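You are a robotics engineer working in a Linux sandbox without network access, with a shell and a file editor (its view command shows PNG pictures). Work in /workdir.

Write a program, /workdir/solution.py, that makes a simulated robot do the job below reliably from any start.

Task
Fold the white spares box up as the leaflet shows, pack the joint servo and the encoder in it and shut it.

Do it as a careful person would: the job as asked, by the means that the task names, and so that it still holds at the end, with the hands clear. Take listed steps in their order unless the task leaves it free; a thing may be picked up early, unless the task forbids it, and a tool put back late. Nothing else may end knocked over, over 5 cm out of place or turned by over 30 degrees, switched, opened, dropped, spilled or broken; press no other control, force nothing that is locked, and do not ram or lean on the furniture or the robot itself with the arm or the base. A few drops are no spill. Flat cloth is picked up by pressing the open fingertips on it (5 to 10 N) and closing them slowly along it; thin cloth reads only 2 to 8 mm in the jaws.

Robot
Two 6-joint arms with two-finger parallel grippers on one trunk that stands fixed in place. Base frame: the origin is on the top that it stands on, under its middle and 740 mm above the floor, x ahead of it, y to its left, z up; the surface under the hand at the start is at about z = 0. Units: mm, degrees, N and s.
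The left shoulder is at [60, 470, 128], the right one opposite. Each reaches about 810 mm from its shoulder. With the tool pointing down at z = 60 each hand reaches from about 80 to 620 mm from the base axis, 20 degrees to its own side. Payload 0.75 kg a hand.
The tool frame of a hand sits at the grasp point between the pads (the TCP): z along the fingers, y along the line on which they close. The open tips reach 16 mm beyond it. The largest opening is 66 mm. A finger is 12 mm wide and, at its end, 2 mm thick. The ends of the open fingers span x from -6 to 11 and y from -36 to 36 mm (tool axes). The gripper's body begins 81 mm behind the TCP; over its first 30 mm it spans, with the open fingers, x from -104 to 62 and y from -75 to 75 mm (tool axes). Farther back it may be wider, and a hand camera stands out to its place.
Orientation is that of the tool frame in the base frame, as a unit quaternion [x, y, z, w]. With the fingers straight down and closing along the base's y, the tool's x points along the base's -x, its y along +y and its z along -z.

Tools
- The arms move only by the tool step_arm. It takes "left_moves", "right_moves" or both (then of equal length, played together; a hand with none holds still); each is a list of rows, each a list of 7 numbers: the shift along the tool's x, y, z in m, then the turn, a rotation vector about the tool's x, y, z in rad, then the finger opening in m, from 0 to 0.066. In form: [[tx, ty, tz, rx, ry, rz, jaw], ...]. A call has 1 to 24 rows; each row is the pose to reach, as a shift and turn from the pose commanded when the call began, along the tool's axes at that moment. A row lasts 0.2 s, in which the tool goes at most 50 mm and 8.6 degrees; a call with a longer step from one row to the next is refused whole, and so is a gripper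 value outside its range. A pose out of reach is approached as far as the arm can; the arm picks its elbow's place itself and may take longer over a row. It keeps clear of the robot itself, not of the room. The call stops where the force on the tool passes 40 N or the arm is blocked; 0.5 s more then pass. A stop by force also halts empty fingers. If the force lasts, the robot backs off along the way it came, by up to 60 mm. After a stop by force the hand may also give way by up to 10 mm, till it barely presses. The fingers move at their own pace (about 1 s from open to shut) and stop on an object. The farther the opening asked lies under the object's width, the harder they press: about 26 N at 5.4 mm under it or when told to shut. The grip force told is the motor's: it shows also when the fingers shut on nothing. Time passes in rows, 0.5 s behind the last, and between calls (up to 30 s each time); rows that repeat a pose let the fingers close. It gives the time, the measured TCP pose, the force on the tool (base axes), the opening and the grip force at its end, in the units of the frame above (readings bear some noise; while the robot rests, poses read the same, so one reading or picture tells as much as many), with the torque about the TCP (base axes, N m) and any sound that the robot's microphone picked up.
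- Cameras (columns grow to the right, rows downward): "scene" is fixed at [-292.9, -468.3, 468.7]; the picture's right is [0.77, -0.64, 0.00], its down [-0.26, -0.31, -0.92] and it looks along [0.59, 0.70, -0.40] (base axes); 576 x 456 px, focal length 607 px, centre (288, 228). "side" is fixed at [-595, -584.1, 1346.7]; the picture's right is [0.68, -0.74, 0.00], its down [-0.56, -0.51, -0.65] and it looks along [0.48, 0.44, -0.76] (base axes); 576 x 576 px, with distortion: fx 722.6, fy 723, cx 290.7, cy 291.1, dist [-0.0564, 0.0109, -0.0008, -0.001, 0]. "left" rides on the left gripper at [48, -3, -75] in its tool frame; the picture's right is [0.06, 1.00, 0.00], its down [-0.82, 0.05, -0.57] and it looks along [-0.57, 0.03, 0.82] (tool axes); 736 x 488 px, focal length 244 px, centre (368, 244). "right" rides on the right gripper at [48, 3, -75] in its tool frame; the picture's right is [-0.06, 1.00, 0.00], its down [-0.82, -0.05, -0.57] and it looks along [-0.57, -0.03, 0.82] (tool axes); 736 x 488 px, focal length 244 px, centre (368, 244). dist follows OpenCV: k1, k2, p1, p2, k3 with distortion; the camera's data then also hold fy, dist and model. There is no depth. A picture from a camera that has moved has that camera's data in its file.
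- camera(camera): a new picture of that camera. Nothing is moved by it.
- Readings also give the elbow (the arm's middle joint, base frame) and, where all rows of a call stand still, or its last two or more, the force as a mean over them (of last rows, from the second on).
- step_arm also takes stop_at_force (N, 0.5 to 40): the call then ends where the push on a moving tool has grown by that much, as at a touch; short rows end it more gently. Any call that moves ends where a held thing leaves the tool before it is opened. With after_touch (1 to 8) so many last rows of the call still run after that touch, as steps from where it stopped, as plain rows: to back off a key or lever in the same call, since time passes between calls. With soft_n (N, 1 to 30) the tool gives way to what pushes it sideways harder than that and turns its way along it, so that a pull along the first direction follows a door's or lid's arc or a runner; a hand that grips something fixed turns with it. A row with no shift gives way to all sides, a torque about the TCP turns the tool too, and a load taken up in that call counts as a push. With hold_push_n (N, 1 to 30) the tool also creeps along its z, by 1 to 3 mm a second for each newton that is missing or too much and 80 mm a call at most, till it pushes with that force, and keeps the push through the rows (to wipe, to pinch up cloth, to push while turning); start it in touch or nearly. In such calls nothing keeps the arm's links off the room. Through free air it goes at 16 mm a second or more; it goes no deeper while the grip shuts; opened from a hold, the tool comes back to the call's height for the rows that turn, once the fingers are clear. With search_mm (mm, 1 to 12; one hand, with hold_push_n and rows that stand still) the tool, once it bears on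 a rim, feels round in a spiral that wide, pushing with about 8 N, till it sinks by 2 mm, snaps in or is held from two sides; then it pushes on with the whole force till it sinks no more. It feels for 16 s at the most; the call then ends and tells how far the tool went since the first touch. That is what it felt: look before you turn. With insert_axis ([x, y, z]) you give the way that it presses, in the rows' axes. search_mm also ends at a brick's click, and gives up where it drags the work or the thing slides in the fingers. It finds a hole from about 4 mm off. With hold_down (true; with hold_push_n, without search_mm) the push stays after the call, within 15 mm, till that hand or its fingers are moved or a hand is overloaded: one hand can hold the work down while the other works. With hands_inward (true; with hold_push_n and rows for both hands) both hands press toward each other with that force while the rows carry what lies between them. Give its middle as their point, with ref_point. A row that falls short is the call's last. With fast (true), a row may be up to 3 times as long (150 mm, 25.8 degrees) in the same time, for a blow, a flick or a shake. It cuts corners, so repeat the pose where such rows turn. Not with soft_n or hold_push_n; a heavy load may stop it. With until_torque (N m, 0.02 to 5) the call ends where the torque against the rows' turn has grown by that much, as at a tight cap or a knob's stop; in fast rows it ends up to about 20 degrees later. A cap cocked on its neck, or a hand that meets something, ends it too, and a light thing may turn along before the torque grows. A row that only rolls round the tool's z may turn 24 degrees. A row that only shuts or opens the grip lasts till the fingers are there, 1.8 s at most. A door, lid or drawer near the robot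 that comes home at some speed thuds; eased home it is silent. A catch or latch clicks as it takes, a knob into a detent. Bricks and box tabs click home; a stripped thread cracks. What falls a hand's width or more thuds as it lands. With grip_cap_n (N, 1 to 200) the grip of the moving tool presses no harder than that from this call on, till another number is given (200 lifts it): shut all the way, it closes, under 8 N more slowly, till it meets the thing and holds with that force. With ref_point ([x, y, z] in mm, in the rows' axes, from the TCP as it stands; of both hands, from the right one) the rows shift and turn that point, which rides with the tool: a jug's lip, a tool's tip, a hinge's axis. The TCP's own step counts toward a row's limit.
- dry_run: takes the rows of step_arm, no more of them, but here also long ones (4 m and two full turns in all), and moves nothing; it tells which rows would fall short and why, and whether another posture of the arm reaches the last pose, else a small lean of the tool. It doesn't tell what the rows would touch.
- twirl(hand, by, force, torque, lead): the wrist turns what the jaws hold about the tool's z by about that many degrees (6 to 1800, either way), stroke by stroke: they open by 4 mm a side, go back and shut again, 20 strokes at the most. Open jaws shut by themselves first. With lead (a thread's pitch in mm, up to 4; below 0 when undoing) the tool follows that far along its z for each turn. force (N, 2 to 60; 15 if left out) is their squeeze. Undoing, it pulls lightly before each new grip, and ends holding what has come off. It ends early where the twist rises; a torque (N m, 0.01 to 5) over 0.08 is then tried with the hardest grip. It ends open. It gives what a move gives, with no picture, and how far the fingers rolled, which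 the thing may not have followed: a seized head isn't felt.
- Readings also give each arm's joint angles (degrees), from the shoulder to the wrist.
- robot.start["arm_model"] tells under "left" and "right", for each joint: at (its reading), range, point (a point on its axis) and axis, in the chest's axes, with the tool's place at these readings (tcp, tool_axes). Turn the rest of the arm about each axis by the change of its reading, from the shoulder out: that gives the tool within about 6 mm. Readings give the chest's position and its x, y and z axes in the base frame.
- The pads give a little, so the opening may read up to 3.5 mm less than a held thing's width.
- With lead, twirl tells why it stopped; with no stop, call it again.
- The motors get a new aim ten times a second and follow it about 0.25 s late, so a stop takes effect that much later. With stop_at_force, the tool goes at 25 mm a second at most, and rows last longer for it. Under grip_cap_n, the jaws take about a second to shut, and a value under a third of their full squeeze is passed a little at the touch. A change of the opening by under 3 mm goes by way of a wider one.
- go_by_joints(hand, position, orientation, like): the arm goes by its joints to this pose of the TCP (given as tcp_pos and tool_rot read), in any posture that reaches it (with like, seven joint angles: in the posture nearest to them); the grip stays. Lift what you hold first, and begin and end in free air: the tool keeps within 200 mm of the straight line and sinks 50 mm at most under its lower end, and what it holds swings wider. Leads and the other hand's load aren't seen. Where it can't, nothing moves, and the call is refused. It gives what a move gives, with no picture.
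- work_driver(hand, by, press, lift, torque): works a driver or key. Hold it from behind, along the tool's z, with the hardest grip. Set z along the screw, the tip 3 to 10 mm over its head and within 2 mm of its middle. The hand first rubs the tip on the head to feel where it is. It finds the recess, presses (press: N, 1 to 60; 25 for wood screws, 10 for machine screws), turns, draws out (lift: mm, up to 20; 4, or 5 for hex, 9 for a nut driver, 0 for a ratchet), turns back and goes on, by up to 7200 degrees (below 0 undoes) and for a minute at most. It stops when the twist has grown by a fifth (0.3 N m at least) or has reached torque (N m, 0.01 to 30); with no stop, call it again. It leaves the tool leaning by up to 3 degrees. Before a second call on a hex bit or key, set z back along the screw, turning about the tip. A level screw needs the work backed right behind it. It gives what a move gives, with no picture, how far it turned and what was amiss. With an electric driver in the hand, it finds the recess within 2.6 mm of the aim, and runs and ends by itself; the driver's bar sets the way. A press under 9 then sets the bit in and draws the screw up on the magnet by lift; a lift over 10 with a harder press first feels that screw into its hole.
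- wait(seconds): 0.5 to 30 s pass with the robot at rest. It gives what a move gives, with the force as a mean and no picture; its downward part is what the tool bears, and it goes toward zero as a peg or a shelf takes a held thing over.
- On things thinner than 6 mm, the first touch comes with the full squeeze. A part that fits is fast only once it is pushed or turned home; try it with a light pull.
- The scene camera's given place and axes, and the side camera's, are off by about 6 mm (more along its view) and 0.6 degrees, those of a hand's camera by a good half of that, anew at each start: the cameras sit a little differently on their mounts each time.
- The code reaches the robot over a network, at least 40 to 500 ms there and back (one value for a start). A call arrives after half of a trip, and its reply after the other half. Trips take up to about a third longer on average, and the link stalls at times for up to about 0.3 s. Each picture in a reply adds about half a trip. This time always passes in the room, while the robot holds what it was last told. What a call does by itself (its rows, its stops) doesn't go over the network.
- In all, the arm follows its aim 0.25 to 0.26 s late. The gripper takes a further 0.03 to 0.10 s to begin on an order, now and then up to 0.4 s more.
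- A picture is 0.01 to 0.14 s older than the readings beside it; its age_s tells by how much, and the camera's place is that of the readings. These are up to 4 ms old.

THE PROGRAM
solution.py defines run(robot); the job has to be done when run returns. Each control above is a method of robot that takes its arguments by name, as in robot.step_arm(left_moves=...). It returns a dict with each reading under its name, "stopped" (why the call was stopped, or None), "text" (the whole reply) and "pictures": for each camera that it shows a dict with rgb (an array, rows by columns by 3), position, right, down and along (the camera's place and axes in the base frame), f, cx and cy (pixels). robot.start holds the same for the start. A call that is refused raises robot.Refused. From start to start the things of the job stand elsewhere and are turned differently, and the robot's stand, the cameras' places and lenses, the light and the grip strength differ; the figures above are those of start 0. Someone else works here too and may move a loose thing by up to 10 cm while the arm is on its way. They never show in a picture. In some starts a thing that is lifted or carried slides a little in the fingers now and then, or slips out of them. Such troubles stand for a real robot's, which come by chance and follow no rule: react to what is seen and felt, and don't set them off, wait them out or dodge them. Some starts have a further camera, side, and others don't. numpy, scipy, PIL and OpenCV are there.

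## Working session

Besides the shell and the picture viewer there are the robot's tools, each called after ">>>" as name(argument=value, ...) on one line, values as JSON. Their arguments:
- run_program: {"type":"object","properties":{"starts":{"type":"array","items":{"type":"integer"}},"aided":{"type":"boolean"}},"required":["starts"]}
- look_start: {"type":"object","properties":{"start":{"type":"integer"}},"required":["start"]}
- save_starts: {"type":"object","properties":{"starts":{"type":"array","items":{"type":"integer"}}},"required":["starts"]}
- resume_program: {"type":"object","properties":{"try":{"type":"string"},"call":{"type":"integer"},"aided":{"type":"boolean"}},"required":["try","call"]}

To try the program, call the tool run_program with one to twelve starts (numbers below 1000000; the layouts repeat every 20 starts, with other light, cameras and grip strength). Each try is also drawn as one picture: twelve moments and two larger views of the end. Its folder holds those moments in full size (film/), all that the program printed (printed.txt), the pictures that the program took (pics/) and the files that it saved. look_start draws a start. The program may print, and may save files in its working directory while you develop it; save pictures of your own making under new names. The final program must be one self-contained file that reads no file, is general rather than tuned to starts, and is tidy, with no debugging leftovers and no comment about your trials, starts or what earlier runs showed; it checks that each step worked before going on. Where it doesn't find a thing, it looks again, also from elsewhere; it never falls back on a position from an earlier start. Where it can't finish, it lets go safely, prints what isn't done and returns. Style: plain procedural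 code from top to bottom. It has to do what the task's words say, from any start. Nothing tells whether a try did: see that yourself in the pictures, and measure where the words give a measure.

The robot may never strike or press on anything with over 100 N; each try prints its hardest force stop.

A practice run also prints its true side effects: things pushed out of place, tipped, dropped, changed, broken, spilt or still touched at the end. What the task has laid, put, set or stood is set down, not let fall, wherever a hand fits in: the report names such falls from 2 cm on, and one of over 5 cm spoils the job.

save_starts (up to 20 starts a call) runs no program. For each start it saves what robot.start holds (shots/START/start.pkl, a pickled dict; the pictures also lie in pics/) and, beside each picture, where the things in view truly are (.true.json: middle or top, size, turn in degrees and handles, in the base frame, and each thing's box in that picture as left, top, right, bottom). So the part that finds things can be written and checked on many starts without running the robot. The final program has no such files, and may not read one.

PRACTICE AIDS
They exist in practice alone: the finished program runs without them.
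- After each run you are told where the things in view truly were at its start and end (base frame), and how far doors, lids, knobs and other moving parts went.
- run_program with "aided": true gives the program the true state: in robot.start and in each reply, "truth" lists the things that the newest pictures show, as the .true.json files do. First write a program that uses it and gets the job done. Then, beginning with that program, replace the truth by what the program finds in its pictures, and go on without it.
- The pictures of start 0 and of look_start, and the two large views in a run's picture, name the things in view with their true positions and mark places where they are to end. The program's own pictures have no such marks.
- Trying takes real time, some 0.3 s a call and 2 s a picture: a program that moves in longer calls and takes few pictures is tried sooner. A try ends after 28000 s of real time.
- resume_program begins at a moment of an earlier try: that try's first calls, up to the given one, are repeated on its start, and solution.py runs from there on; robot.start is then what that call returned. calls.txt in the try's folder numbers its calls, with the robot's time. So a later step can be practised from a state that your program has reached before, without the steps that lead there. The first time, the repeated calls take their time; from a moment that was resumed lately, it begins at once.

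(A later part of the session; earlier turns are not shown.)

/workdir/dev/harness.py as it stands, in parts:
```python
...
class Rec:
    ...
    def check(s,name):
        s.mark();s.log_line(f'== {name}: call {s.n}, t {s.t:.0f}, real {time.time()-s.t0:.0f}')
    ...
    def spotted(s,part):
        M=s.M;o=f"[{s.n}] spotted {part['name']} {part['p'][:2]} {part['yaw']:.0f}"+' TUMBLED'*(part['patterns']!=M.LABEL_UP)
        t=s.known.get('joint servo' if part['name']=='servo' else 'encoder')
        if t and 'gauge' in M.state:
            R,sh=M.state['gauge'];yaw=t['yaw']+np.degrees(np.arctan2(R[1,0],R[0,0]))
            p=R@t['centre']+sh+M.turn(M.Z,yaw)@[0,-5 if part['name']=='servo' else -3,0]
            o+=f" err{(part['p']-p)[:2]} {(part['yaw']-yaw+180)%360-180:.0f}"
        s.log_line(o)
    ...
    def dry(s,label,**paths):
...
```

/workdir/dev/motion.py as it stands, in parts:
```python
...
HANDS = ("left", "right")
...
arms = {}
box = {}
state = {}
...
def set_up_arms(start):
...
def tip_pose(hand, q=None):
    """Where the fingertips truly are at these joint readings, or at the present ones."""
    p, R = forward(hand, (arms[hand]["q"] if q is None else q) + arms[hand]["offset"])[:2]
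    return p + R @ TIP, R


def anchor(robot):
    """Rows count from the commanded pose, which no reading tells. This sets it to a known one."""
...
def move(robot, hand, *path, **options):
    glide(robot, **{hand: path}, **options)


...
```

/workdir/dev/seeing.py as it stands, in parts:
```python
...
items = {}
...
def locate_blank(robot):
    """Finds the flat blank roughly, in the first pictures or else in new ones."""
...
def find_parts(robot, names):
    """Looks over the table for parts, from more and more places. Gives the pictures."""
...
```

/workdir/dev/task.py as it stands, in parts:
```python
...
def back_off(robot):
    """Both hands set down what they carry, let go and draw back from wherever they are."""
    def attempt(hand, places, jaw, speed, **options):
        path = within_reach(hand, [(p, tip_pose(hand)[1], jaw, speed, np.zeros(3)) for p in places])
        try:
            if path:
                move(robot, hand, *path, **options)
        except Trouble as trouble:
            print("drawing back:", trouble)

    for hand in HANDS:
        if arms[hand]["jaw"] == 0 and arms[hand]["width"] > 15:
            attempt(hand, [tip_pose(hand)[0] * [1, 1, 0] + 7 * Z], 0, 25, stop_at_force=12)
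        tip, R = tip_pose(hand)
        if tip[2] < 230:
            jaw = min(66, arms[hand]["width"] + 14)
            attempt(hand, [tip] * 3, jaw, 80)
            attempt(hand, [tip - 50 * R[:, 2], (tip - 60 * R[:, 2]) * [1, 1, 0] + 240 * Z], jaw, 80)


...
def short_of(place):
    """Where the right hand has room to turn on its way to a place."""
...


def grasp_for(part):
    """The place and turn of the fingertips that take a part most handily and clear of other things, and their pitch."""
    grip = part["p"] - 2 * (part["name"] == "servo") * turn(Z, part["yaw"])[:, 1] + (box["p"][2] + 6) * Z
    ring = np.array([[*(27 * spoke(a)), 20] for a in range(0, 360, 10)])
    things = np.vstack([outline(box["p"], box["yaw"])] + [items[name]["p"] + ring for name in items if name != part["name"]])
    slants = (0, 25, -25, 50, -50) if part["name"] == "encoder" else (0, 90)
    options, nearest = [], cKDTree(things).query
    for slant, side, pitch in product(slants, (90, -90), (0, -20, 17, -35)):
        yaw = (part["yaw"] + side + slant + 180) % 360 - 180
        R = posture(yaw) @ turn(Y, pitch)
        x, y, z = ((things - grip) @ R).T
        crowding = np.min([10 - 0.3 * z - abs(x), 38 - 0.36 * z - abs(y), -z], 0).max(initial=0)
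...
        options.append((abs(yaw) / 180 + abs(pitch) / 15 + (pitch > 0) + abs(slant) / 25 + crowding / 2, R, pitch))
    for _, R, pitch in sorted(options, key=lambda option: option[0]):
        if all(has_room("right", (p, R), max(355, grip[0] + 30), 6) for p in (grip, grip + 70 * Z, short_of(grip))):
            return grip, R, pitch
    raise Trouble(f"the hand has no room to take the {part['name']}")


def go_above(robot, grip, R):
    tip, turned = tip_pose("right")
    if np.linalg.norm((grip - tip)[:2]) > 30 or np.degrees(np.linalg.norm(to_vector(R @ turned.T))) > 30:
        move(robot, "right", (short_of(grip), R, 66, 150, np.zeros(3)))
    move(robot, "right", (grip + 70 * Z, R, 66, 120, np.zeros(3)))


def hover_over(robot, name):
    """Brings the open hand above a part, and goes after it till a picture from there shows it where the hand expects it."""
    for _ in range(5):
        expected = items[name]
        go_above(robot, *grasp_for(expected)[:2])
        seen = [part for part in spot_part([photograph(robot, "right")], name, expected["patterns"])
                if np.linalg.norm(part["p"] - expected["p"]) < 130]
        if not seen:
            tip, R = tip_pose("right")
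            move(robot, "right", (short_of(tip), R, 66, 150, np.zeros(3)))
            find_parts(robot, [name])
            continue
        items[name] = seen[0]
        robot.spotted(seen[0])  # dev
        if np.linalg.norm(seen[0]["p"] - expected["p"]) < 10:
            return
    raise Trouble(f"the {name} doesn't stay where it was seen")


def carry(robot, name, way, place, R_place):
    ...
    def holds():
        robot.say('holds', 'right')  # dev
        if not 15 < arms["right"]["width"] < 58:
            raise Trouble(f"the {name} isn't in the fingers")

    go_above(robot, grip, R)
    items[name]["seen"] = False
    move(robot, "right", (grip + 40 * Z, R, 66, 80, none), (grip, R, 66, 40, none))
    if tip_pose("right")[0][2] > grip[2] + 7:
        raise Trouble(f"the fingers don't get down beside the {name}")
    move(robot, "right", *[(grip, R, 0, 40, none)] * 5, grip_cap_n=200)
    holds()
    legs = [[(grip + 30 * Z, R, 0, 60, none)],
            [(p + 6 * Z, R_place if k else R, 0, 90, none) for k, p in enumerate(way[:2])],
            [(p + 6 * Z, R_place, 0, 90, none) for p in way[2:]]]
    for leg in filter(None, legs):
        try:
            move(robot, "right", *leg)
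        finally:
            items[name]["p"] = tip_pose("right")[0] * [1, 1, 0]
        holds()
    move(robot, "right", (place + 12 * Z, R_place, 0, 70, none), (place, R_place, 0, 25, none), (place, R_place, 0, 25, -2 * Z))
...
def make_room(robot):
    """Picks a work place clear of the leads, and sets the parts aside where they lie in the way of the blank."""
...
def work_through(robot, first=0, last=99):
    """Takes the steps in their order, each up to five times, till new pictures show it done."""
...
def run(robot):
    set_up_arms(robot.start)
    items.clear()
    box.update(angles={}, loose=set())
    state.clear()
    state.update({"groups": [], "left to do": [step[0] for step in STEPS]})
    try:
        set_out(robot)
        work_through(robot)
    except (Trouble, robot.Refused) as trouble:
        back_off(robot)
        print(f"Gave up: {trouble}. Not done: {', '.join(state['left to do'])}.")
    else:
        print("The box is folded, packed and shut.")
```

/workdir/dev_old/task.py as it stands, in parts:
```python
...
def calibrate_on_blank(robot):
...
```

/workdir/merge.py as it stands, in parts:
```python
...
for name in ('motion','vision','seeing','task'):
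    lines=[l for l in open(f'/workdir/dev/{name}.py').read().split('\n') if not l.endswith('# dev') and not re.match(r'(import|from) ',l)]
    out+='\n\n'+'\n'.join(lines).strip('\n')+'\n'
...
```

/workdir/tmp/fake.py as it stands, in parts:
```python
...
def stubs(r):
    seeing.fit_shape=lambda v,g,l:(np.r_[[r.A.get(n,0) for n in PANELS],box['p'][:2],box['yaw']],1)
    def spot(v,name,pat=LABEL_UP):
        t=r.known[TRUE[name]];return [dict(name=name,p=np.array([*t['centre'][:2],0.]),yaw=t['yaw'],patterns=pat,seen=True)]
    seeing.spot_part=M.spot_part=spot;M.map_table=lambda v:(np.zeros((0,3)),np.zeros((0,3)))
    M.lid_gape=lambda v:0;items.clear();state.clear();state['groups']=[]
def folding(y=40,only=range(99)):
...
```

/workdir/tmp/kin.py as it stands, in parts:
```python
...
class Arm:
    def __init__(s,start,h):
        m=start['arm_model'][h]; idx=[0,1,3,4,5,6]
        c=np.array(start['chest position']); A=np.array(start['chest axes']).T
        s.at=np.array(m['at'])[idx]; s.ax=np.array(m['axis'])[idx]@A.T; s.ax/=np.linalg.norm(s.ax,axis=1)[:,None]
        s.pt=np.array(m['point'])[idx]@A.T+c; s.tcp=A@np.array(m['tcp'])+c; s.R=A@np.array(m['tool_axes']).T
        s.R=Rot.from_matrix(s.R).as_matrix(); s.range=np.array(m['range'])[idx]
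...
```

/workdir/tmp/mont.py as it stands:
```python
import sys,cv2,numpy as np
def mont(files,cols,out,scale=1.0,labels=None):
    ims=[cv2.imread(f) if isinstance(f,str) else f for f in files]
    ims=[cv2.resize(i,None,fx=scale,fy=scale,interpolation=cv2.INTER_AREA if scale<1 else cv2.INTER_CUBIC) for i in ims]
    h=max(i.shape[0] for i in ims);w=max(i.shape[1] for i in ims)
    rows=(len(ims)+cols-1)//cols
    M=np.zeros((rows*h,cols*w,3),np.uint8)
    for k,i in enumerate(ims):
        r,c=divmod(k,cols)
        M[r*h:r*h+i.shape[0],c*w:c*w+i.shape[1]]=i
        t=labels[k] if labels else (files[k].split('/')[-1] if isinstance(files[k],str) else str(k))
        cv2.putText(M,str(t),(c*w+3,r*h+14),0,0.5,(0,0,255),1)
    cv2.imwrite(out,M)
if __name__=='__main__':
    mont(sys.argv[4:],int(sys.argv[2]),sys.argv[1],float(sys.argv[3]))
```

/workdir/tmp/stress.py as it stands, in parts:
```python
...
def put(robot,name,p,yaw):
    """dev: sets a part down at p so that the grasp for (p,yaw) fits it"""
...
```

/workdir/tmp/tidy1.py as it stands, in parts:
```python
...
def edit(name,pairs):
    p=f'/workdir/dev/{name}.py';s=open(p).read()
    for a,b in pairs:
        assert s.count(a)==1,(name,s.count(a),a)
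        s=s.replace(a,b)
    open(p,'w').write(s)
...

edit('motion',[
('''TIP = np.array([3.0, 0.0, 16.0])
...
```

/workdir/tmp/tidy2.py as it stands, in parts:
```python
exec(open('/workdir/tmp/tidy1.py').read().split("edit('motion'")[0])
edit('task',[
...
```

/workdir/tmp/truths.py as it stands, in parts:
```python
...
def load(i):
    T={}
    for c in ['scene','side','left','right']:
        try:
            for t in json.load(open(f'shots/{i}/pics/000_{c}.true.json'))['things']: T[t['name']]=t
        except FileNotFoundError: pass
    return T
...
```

>>> resume_program(try="068_start405", call=61, aided=true)

```text
start 405: the program ran to its end; ended at 1761 s after 826 calls; force stops 0; side effects: none; picture: runs/072_start405/film.png
truly, at the start (base frame, mm): white spares box middle [265.0, 118.0, 2.0], turned -17.0 degrees; joint servo middle [335.0, -181.0, 10.0], turned -85.0 degrees; white spares box inside top [265.0, 119.0, 3.0], turned -17.0 degrees; encoder middle [128.0, -68.0, 10.0], turned -166.0 degrees; white spares box right side middle [361.0, 88.0, 2.0], turned to -0.0 degrees (shut 90.0, open 0.0); white spares box right back ear middle [393.0, 189.0, 2.0], turned to 0.0 degrees (shut 90.0, open 0.0); white spares box right front ear middle [329.0, -15.0, 2.0], turned to -0.0 degrees (shut 90.0, open 0.0); white spares box back wall middle [296.0, 219.0, 2.0], turned to -0.0 degrees (shut 90.0, open 0.0); white spares box inner wall middle [217.0, -37.0, 2.0], turned to 0.0 degrees (shut 90.0, open 0.0); white spares box front wall middle [233.0, 16.0, 2.0], turned to -0.0 degrees (shut 90.0, open 0.0); white spares box wall top middle [225.0, -11.0, 2.0], turned to -0.0 degrees (shut 90.0, open 0.0); red patch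 lead middle [317.0, -291.0, 3.0]; white spares box left side middle [168.0, 148.0, 2.0], turned to -0.0 degrees (shut 90.0, open 0.0); yellow patch lead middle [402.0, -291.0, 3.0]; white spares box right lid wing middle [414.0, 292.0, 2.0], turned to 0.0 degrees (shut 90.0, open 0.0); white spares box left back ear middle [200.0, 248.0, 2.0], turned to 0.0 degrees (shut 90.0, open 0.0)
truly, at the end (base frame, mm): white spares box middle [265.0, 118.0, 2.0], turned -17.0 degrees; joint servo middle [211.0, -218.0, 10.0], turned -90.0 degrees; white spares box inside top [265.0, 119.0, 3.0], turned -17.0 degrees; encoder middle [19.0, -77.0, 10.0], turned 19.0 degrees; white spares box left lid wing middle [240.0, 345.0, 2.0], turned to 0.0 degrees (shut 90.0, open 0.0); white spares box lid middle [326.0, 316.0, 2.0], turned to 0.0 degrees (shut 90.0, open 0.0); white spares box left back ear middle [200.0, 248.0, 2.0], turned to 0.0 degrees (shut 90.0, open 0.0); white spares box right front ear middle [329.0, -15.0, 2.0], turned to -0.0 degrees (shut 90.0, open 0.0); white spares box back wall middle [296.0, 219.0, 2.0], turned to -0.0 degrees (shut 90.0, open 0.0); white spares box inner wall middle [217.0, -37.0, 2.0], turned to 0.0 degrees (shut 90.0, open 0.0); red patch lead middle [317.0, -291.0, 3.0]; white spares box wall top middle [225.0, -11.0, 2.0], turned to -0.0 degrees (shut 90.0, open 0.0); yellow patch lead middle [402.0, -291.0, 3.0]; white spares box lid flap middle [355.0, 408.0, 2.0], turned to 0.0 degrees (shut 90.0, open 0.0); white spares box right lid wing middle [414.0, 292.0, 2.0], turned to 0.0 degrees (shut 90.0, open 0.0); white spares box front wall middle [233.0, 16.0, 2.0], turned to -0.0 degrees (shut 90.0, open 0.0)
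truly, parts that move: white spares box right side turns from 90 (shut) to 0 (open) degrees: -0 at the start, -0 to -0 on the way, -0 at the end; white spares box right back ear turns from 90 (shut) to 0 (open) degrees: 0 at the start, 0 to 0 on the way, 0 at the end; white spares box right front ear turns from 90 (shut) to 0 (open) degrees: -0 at the start, -0 to -0 on the way, -0 at the end; white spares box back wall turns from 90 (shut) to 0 (open) degrees: -0 at the start, -0 to -0 on the way, -0 at the end; white spares box inner wall turns from 90 (shut) to 0 (open) degrees: 0 at the start, 0 to 0 on the way, 0 at the end; white spares box front wall turns from 90 (shut) to 0 (open) degrees: -0 at the start, -0 to -0 on the way, -0 at the end; white spares box wall top turns from 90 (shut) to 0 (open) degrees: -0 at the start, -0 to -0 on the way, -0 at the end; white spares box left side turns from 90 (shut) to 0 (open) degrees: -0 at the start, -0 to -0 on the way, -0 at the end
setting the encoder aside: the encoder doesn't stay where it was seen
setting the encoder aside: the encoder doesn't stay where it was seen
setting the encoder aside: the encoder doesn't stay where it was seen
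setting the encoder aside: the encoder doesn't stay where it was seen
setting the encoder aside: the encoder doesn't stay where it was seen
setting the encoder aside: the encoder doesn't stay where it was seen
setting the encoder aside: the encoder doesn't stay where it was seen
2 row 5 (row 5: the arm would meet the robot's body; short by 23.0 mm and 0.0 degrees)
setting the encoder aside: the fingers don't get down beside the encoder
setting the encoder aside: the fingers don't get down beside the encoder
setting the encoder aside: the fingers don't get down beside the encoder
setting the encoder aside: the fingers don't get down beside the encoder
setting the encoder aside: the fingers don't get down beside the encoder
setting the encoder aside: the fingers don't get down beside the encoder
setting the encoder aside: the fingers don't get down beside the encoder
setting the encoder aside: the fingers don't get down beside the encoder
3 the parts could not be set aside
```

```bash
cd /workdir; python merge.py; cut -c1-190 runs/072*/log.txt | grep -v "spotted"
```

```text
blank 0.87 [275. 120.   0.] -18.0
calibrated lllllrrrrr [257.4 119.7  -0.3] -16.8
gauge [-8.1  0.5 -0.3] 0.4
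clear y 40.0
[591] holds r[-131.1 -188.2    2.3] err[ 5.6 -3.6 -3.7] F[-0. -2. -0.] w44.0 | box[265 118 -17   0] servo[ 121 -220   10   90    0] coder[  80  -19   10 -168    0]
[592] holds r[-131.9 -186.9   30.9] err[ 4.9 -2.3 -5.1] F[ 0. -2. -4.] w44.0 | coder[  80  -17   39 -168    0]
[593] holds r[-117.9 -353.3   30.9] err[ 3.5 -3.6 -5.1] F[-1.  5. -2.] w44.0 | coder[  43 -183   39 -140    0]
[594] set down r[-116.8 -354.3    2.1] err[ 4.5 -4.6 -3.9] F[-1. -2. -0.] w44.0 | coder[  44 -184   10 -140    0]
== room made: call 612, t 1154, real 1483
[619] holds r[ -24.2 -370.2    4.5] err[ 5.9 -5.2 -1.5] F[ 0. -0.  1.] w49.1 | servo[ 122 -226   10   92    0]
[620] holds r[ -25.3 -370.3   32.5] err[ 4.8 -5.4 -3.5] F[-1.  2. -3.] w49.1 | servo[ 121 -226   38   92    0]
[621] holds r[-168.7 -319.7   43.4] err[ 3.9 -1.5 -2.8] F[-2.  3. -1.] w49.1 | servo[  12 -144   51 -158   10]
[622] holds r[-183.2 -272.9   32.1] err[ 4.2 -3.5 -3.9] F[ 0. -1. -2.] w49.1 | servo[  12  -95   40 -158   10]
[623] set down r[-182.6 -272.9    2.3] err[ 4.8 -3.5 -3.7] F[-1. -3. -1.] w49.1 | servo[  12  -95   11 -157    3]
PUT servo [  0. -84.] pitch -35 roll -46
== room made: call 642, t 1221, real 1569
[649] holds r[-117.8 -356.4    3.9] err[ 5.2 -3.6 -2.1] F[ 0. -3. -0.] w40.2 | servo[  13  -95   10 -157    0]
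[650] holds r[-118.1 -356.    32.3] err[ 5.  -3.2 -3.7] F[-1.  3. -1.] w40.2 | coder[  45 -182   38 -140    0]
[652] holds r[ -86.9 -256.8   41.5] err[ 5.8 -4.  -4.8] F[-0.  1. -2.] w40.0 | coder[ 109 -102   48   50   11]
[653] holds r[-133.3 -232.    31.4] err[ 6.1 -4.3 -4.6] F[ 1. -4. -3.] w40.0 | coder[ 72 -64  38  50  11]
[654] set down r[-134.1 -231.5    3.1] err[ 5.4 -3.8 -2.9] F[ 0. -1. -0.] w40.1 | coder[ 73 -65  10  50   1]
PUT encoder [ 58. -58.] pitch -35 roll -79
[669] holds r[-119.5 -238.3    2.6] err[ 5.7 -4.9 -3.4] F[-1.  2.  1.] w38.8 | 
[670] holds r[-119.5 -236.3   31.3] err[ 5.6 -2.9 -4.7] F[-1.  3. -1.] w38.8 | coder[ 73 -63  39  50   0]
[671] holds r[ -28.9 -369.4   33.2] err[ 4.3 -4.5 -2.8] F[ 0.  3. -2.] w38.8 | coder[ 117 -224   40   88    1]
[672] set down r[ -29.1 -370.7    2.9] err[ 4.1 -5.8 -3.1] F[-0. -4. -0.] w38.8 | coder[ 117 -225   10   88    0]
== room made: call 680, t 1303, real 1660
   hitch row 5 (row 5: the arm would meet the robot's body; short by 23.0 mm and 0.0 degrees)
[693] holds r[ -38.4 -373.9    5. ] err[-2.8 -1.5 -1. ] F[1. 1. 0.] w39.6 | 
[694] holds r[ -38.  -372.8   33.7] err[-2.3 -0.4 -2.3] F[-1.  1. -2.] w39.6 | coder[ 118 -225   39   87    0]
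[695] holds r[-114.9 -281.3   45.9] err[-1.6  0.1 -0.4] F[-1.  4. -0.] w39.6 | coder[  72 -114   51   49    0]
[696] holds r[-155.6 -243.7   36.6] err[-2.2  0.   0.6] F[ 1. -5. -1.] w39.6 | coder[ 44 -66  42  49   0]
[697] set down r[-154.7 -241.4   10.8] err[-1.3  2.3  4.8] F[ 2. -3.  7.] w39.6 | coder[ 46 -64  17  49   1]
PUT encoder [ 40.  -69.3] pitch 17 roll 108
[824] holds r[-154.8 -239.5   11.5] err[-2.5  2.6  5.5] F[-0.  1.  4.] w38.6 | servo[  12 -104   10 -150    0] coder[ 47 -62  10  49   0]
[825] holds r[-154.5 -242.    35.1] err[-2.2  0.1 -0.9] F[-1.  5. -2.] w38.6 | coder[ 46 -65  34  49   1]
[827] holds r[ -53.1 -371.    35.1] err[-0.7 -0.4 -0.9] F[-0.  1. -4.] w38.6 | coder[ 105 -219   33  -91   11]
[828] set down r[ -52.3 -370.2   11.4] err[0.1 0.5 5.4] F[ 3. -8. 14.] w38.6 | coder[ 106 -218   10  -91    0]
[837] holds r[-181.5 -283.7    6.1] err[-2.4  0.8  0.1] F[0. 1. 0.] w49.3 | 
[838] holds r[-181.  -284.4   34.6] err[-1.9  0.1 -1.4] F[-1.  2. -2.] w49.5 | servo[  12 -104   39 -150    0]
[839] holds r[ -83.7 -150.6   48.5] err[-1.2 -0.6  2.3] F[  0. -12.  -3.] w49.5 | servo[147   6  52 -46   1]
[840] holds r[-128.9 -166.2   33.9] err[ 0.5 -2.  -2.1] F[ 2. -6. -3.] w49.4 | servo[ 99   5  38 -46   1]
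[841] set down r[-130.  -165.4    6.2] err[-0.6 -1.2  0.2] F[ 1. -7. -1.] w49.4 | servo[ 98   6  10 -46   0]
PUT servo [86.  0.] pitch 17 roll 36
[856] holds r[-129.7 -166.3    5.9] err[-0.8 -2.5 -0.1] F[0. 3. 0.] w44.3 | 
[857] holds r[-130.5 -164.3   35.2] err[-1.6 -0.4 -0.8] F[-1.  4. -2.] w44.4 | servo[ 97   9  39 -46   0]
[858] holds r[  42.  -342.6   33.3] err[-1.3 -0.8 -2.7] F[ 3.  6. -2.] w44.0 | servo[ 212 -218   36  -91    1]
[859] set down r[  41.  -343.9    6.8] err[-2.4 -2.1  0.8] F[-3. -6.  2.] w44.0 | servo[ 211 -219   10  -91    0]
== room made: call 867, t 1718, real 2172
[874] holds r[ -55.  -371.3    5.5] err[-0.9 -1.2 -0.5] F[2. 0. 0.] w39.6 | 
[875] holds r[ -54.7 -370.4   35.9] err[-0.7 -0.3 -0.1] F[-0.  1. -2.] w39.6 | coder[ 107 -218   40  -91    0]
[876] holds r[-152.4 -311.9   44.7] err[-1.5 -2.4 -1.5] F[-1. -2. -2.] w39.6 | coder[  27 -129   49   19   10]
[877] holds r[-175.1 -262.    35.4] err[-0.4  0.2 -0.6] F[ 1. -4. -2.] w39.6 | coder[ 20 -75  40  19  10]
[878] set down r[-175.2 -264.     5.7] err[-0.5 -1.8 -0.3] F[ 2. -5. -1.] w39.6 | coder[ 19 -77  11  19   3]
PUT encoder [ 14.2 -80.8] pitch -35 roll -47
== room made: call 887, t 1760, real 2226
```

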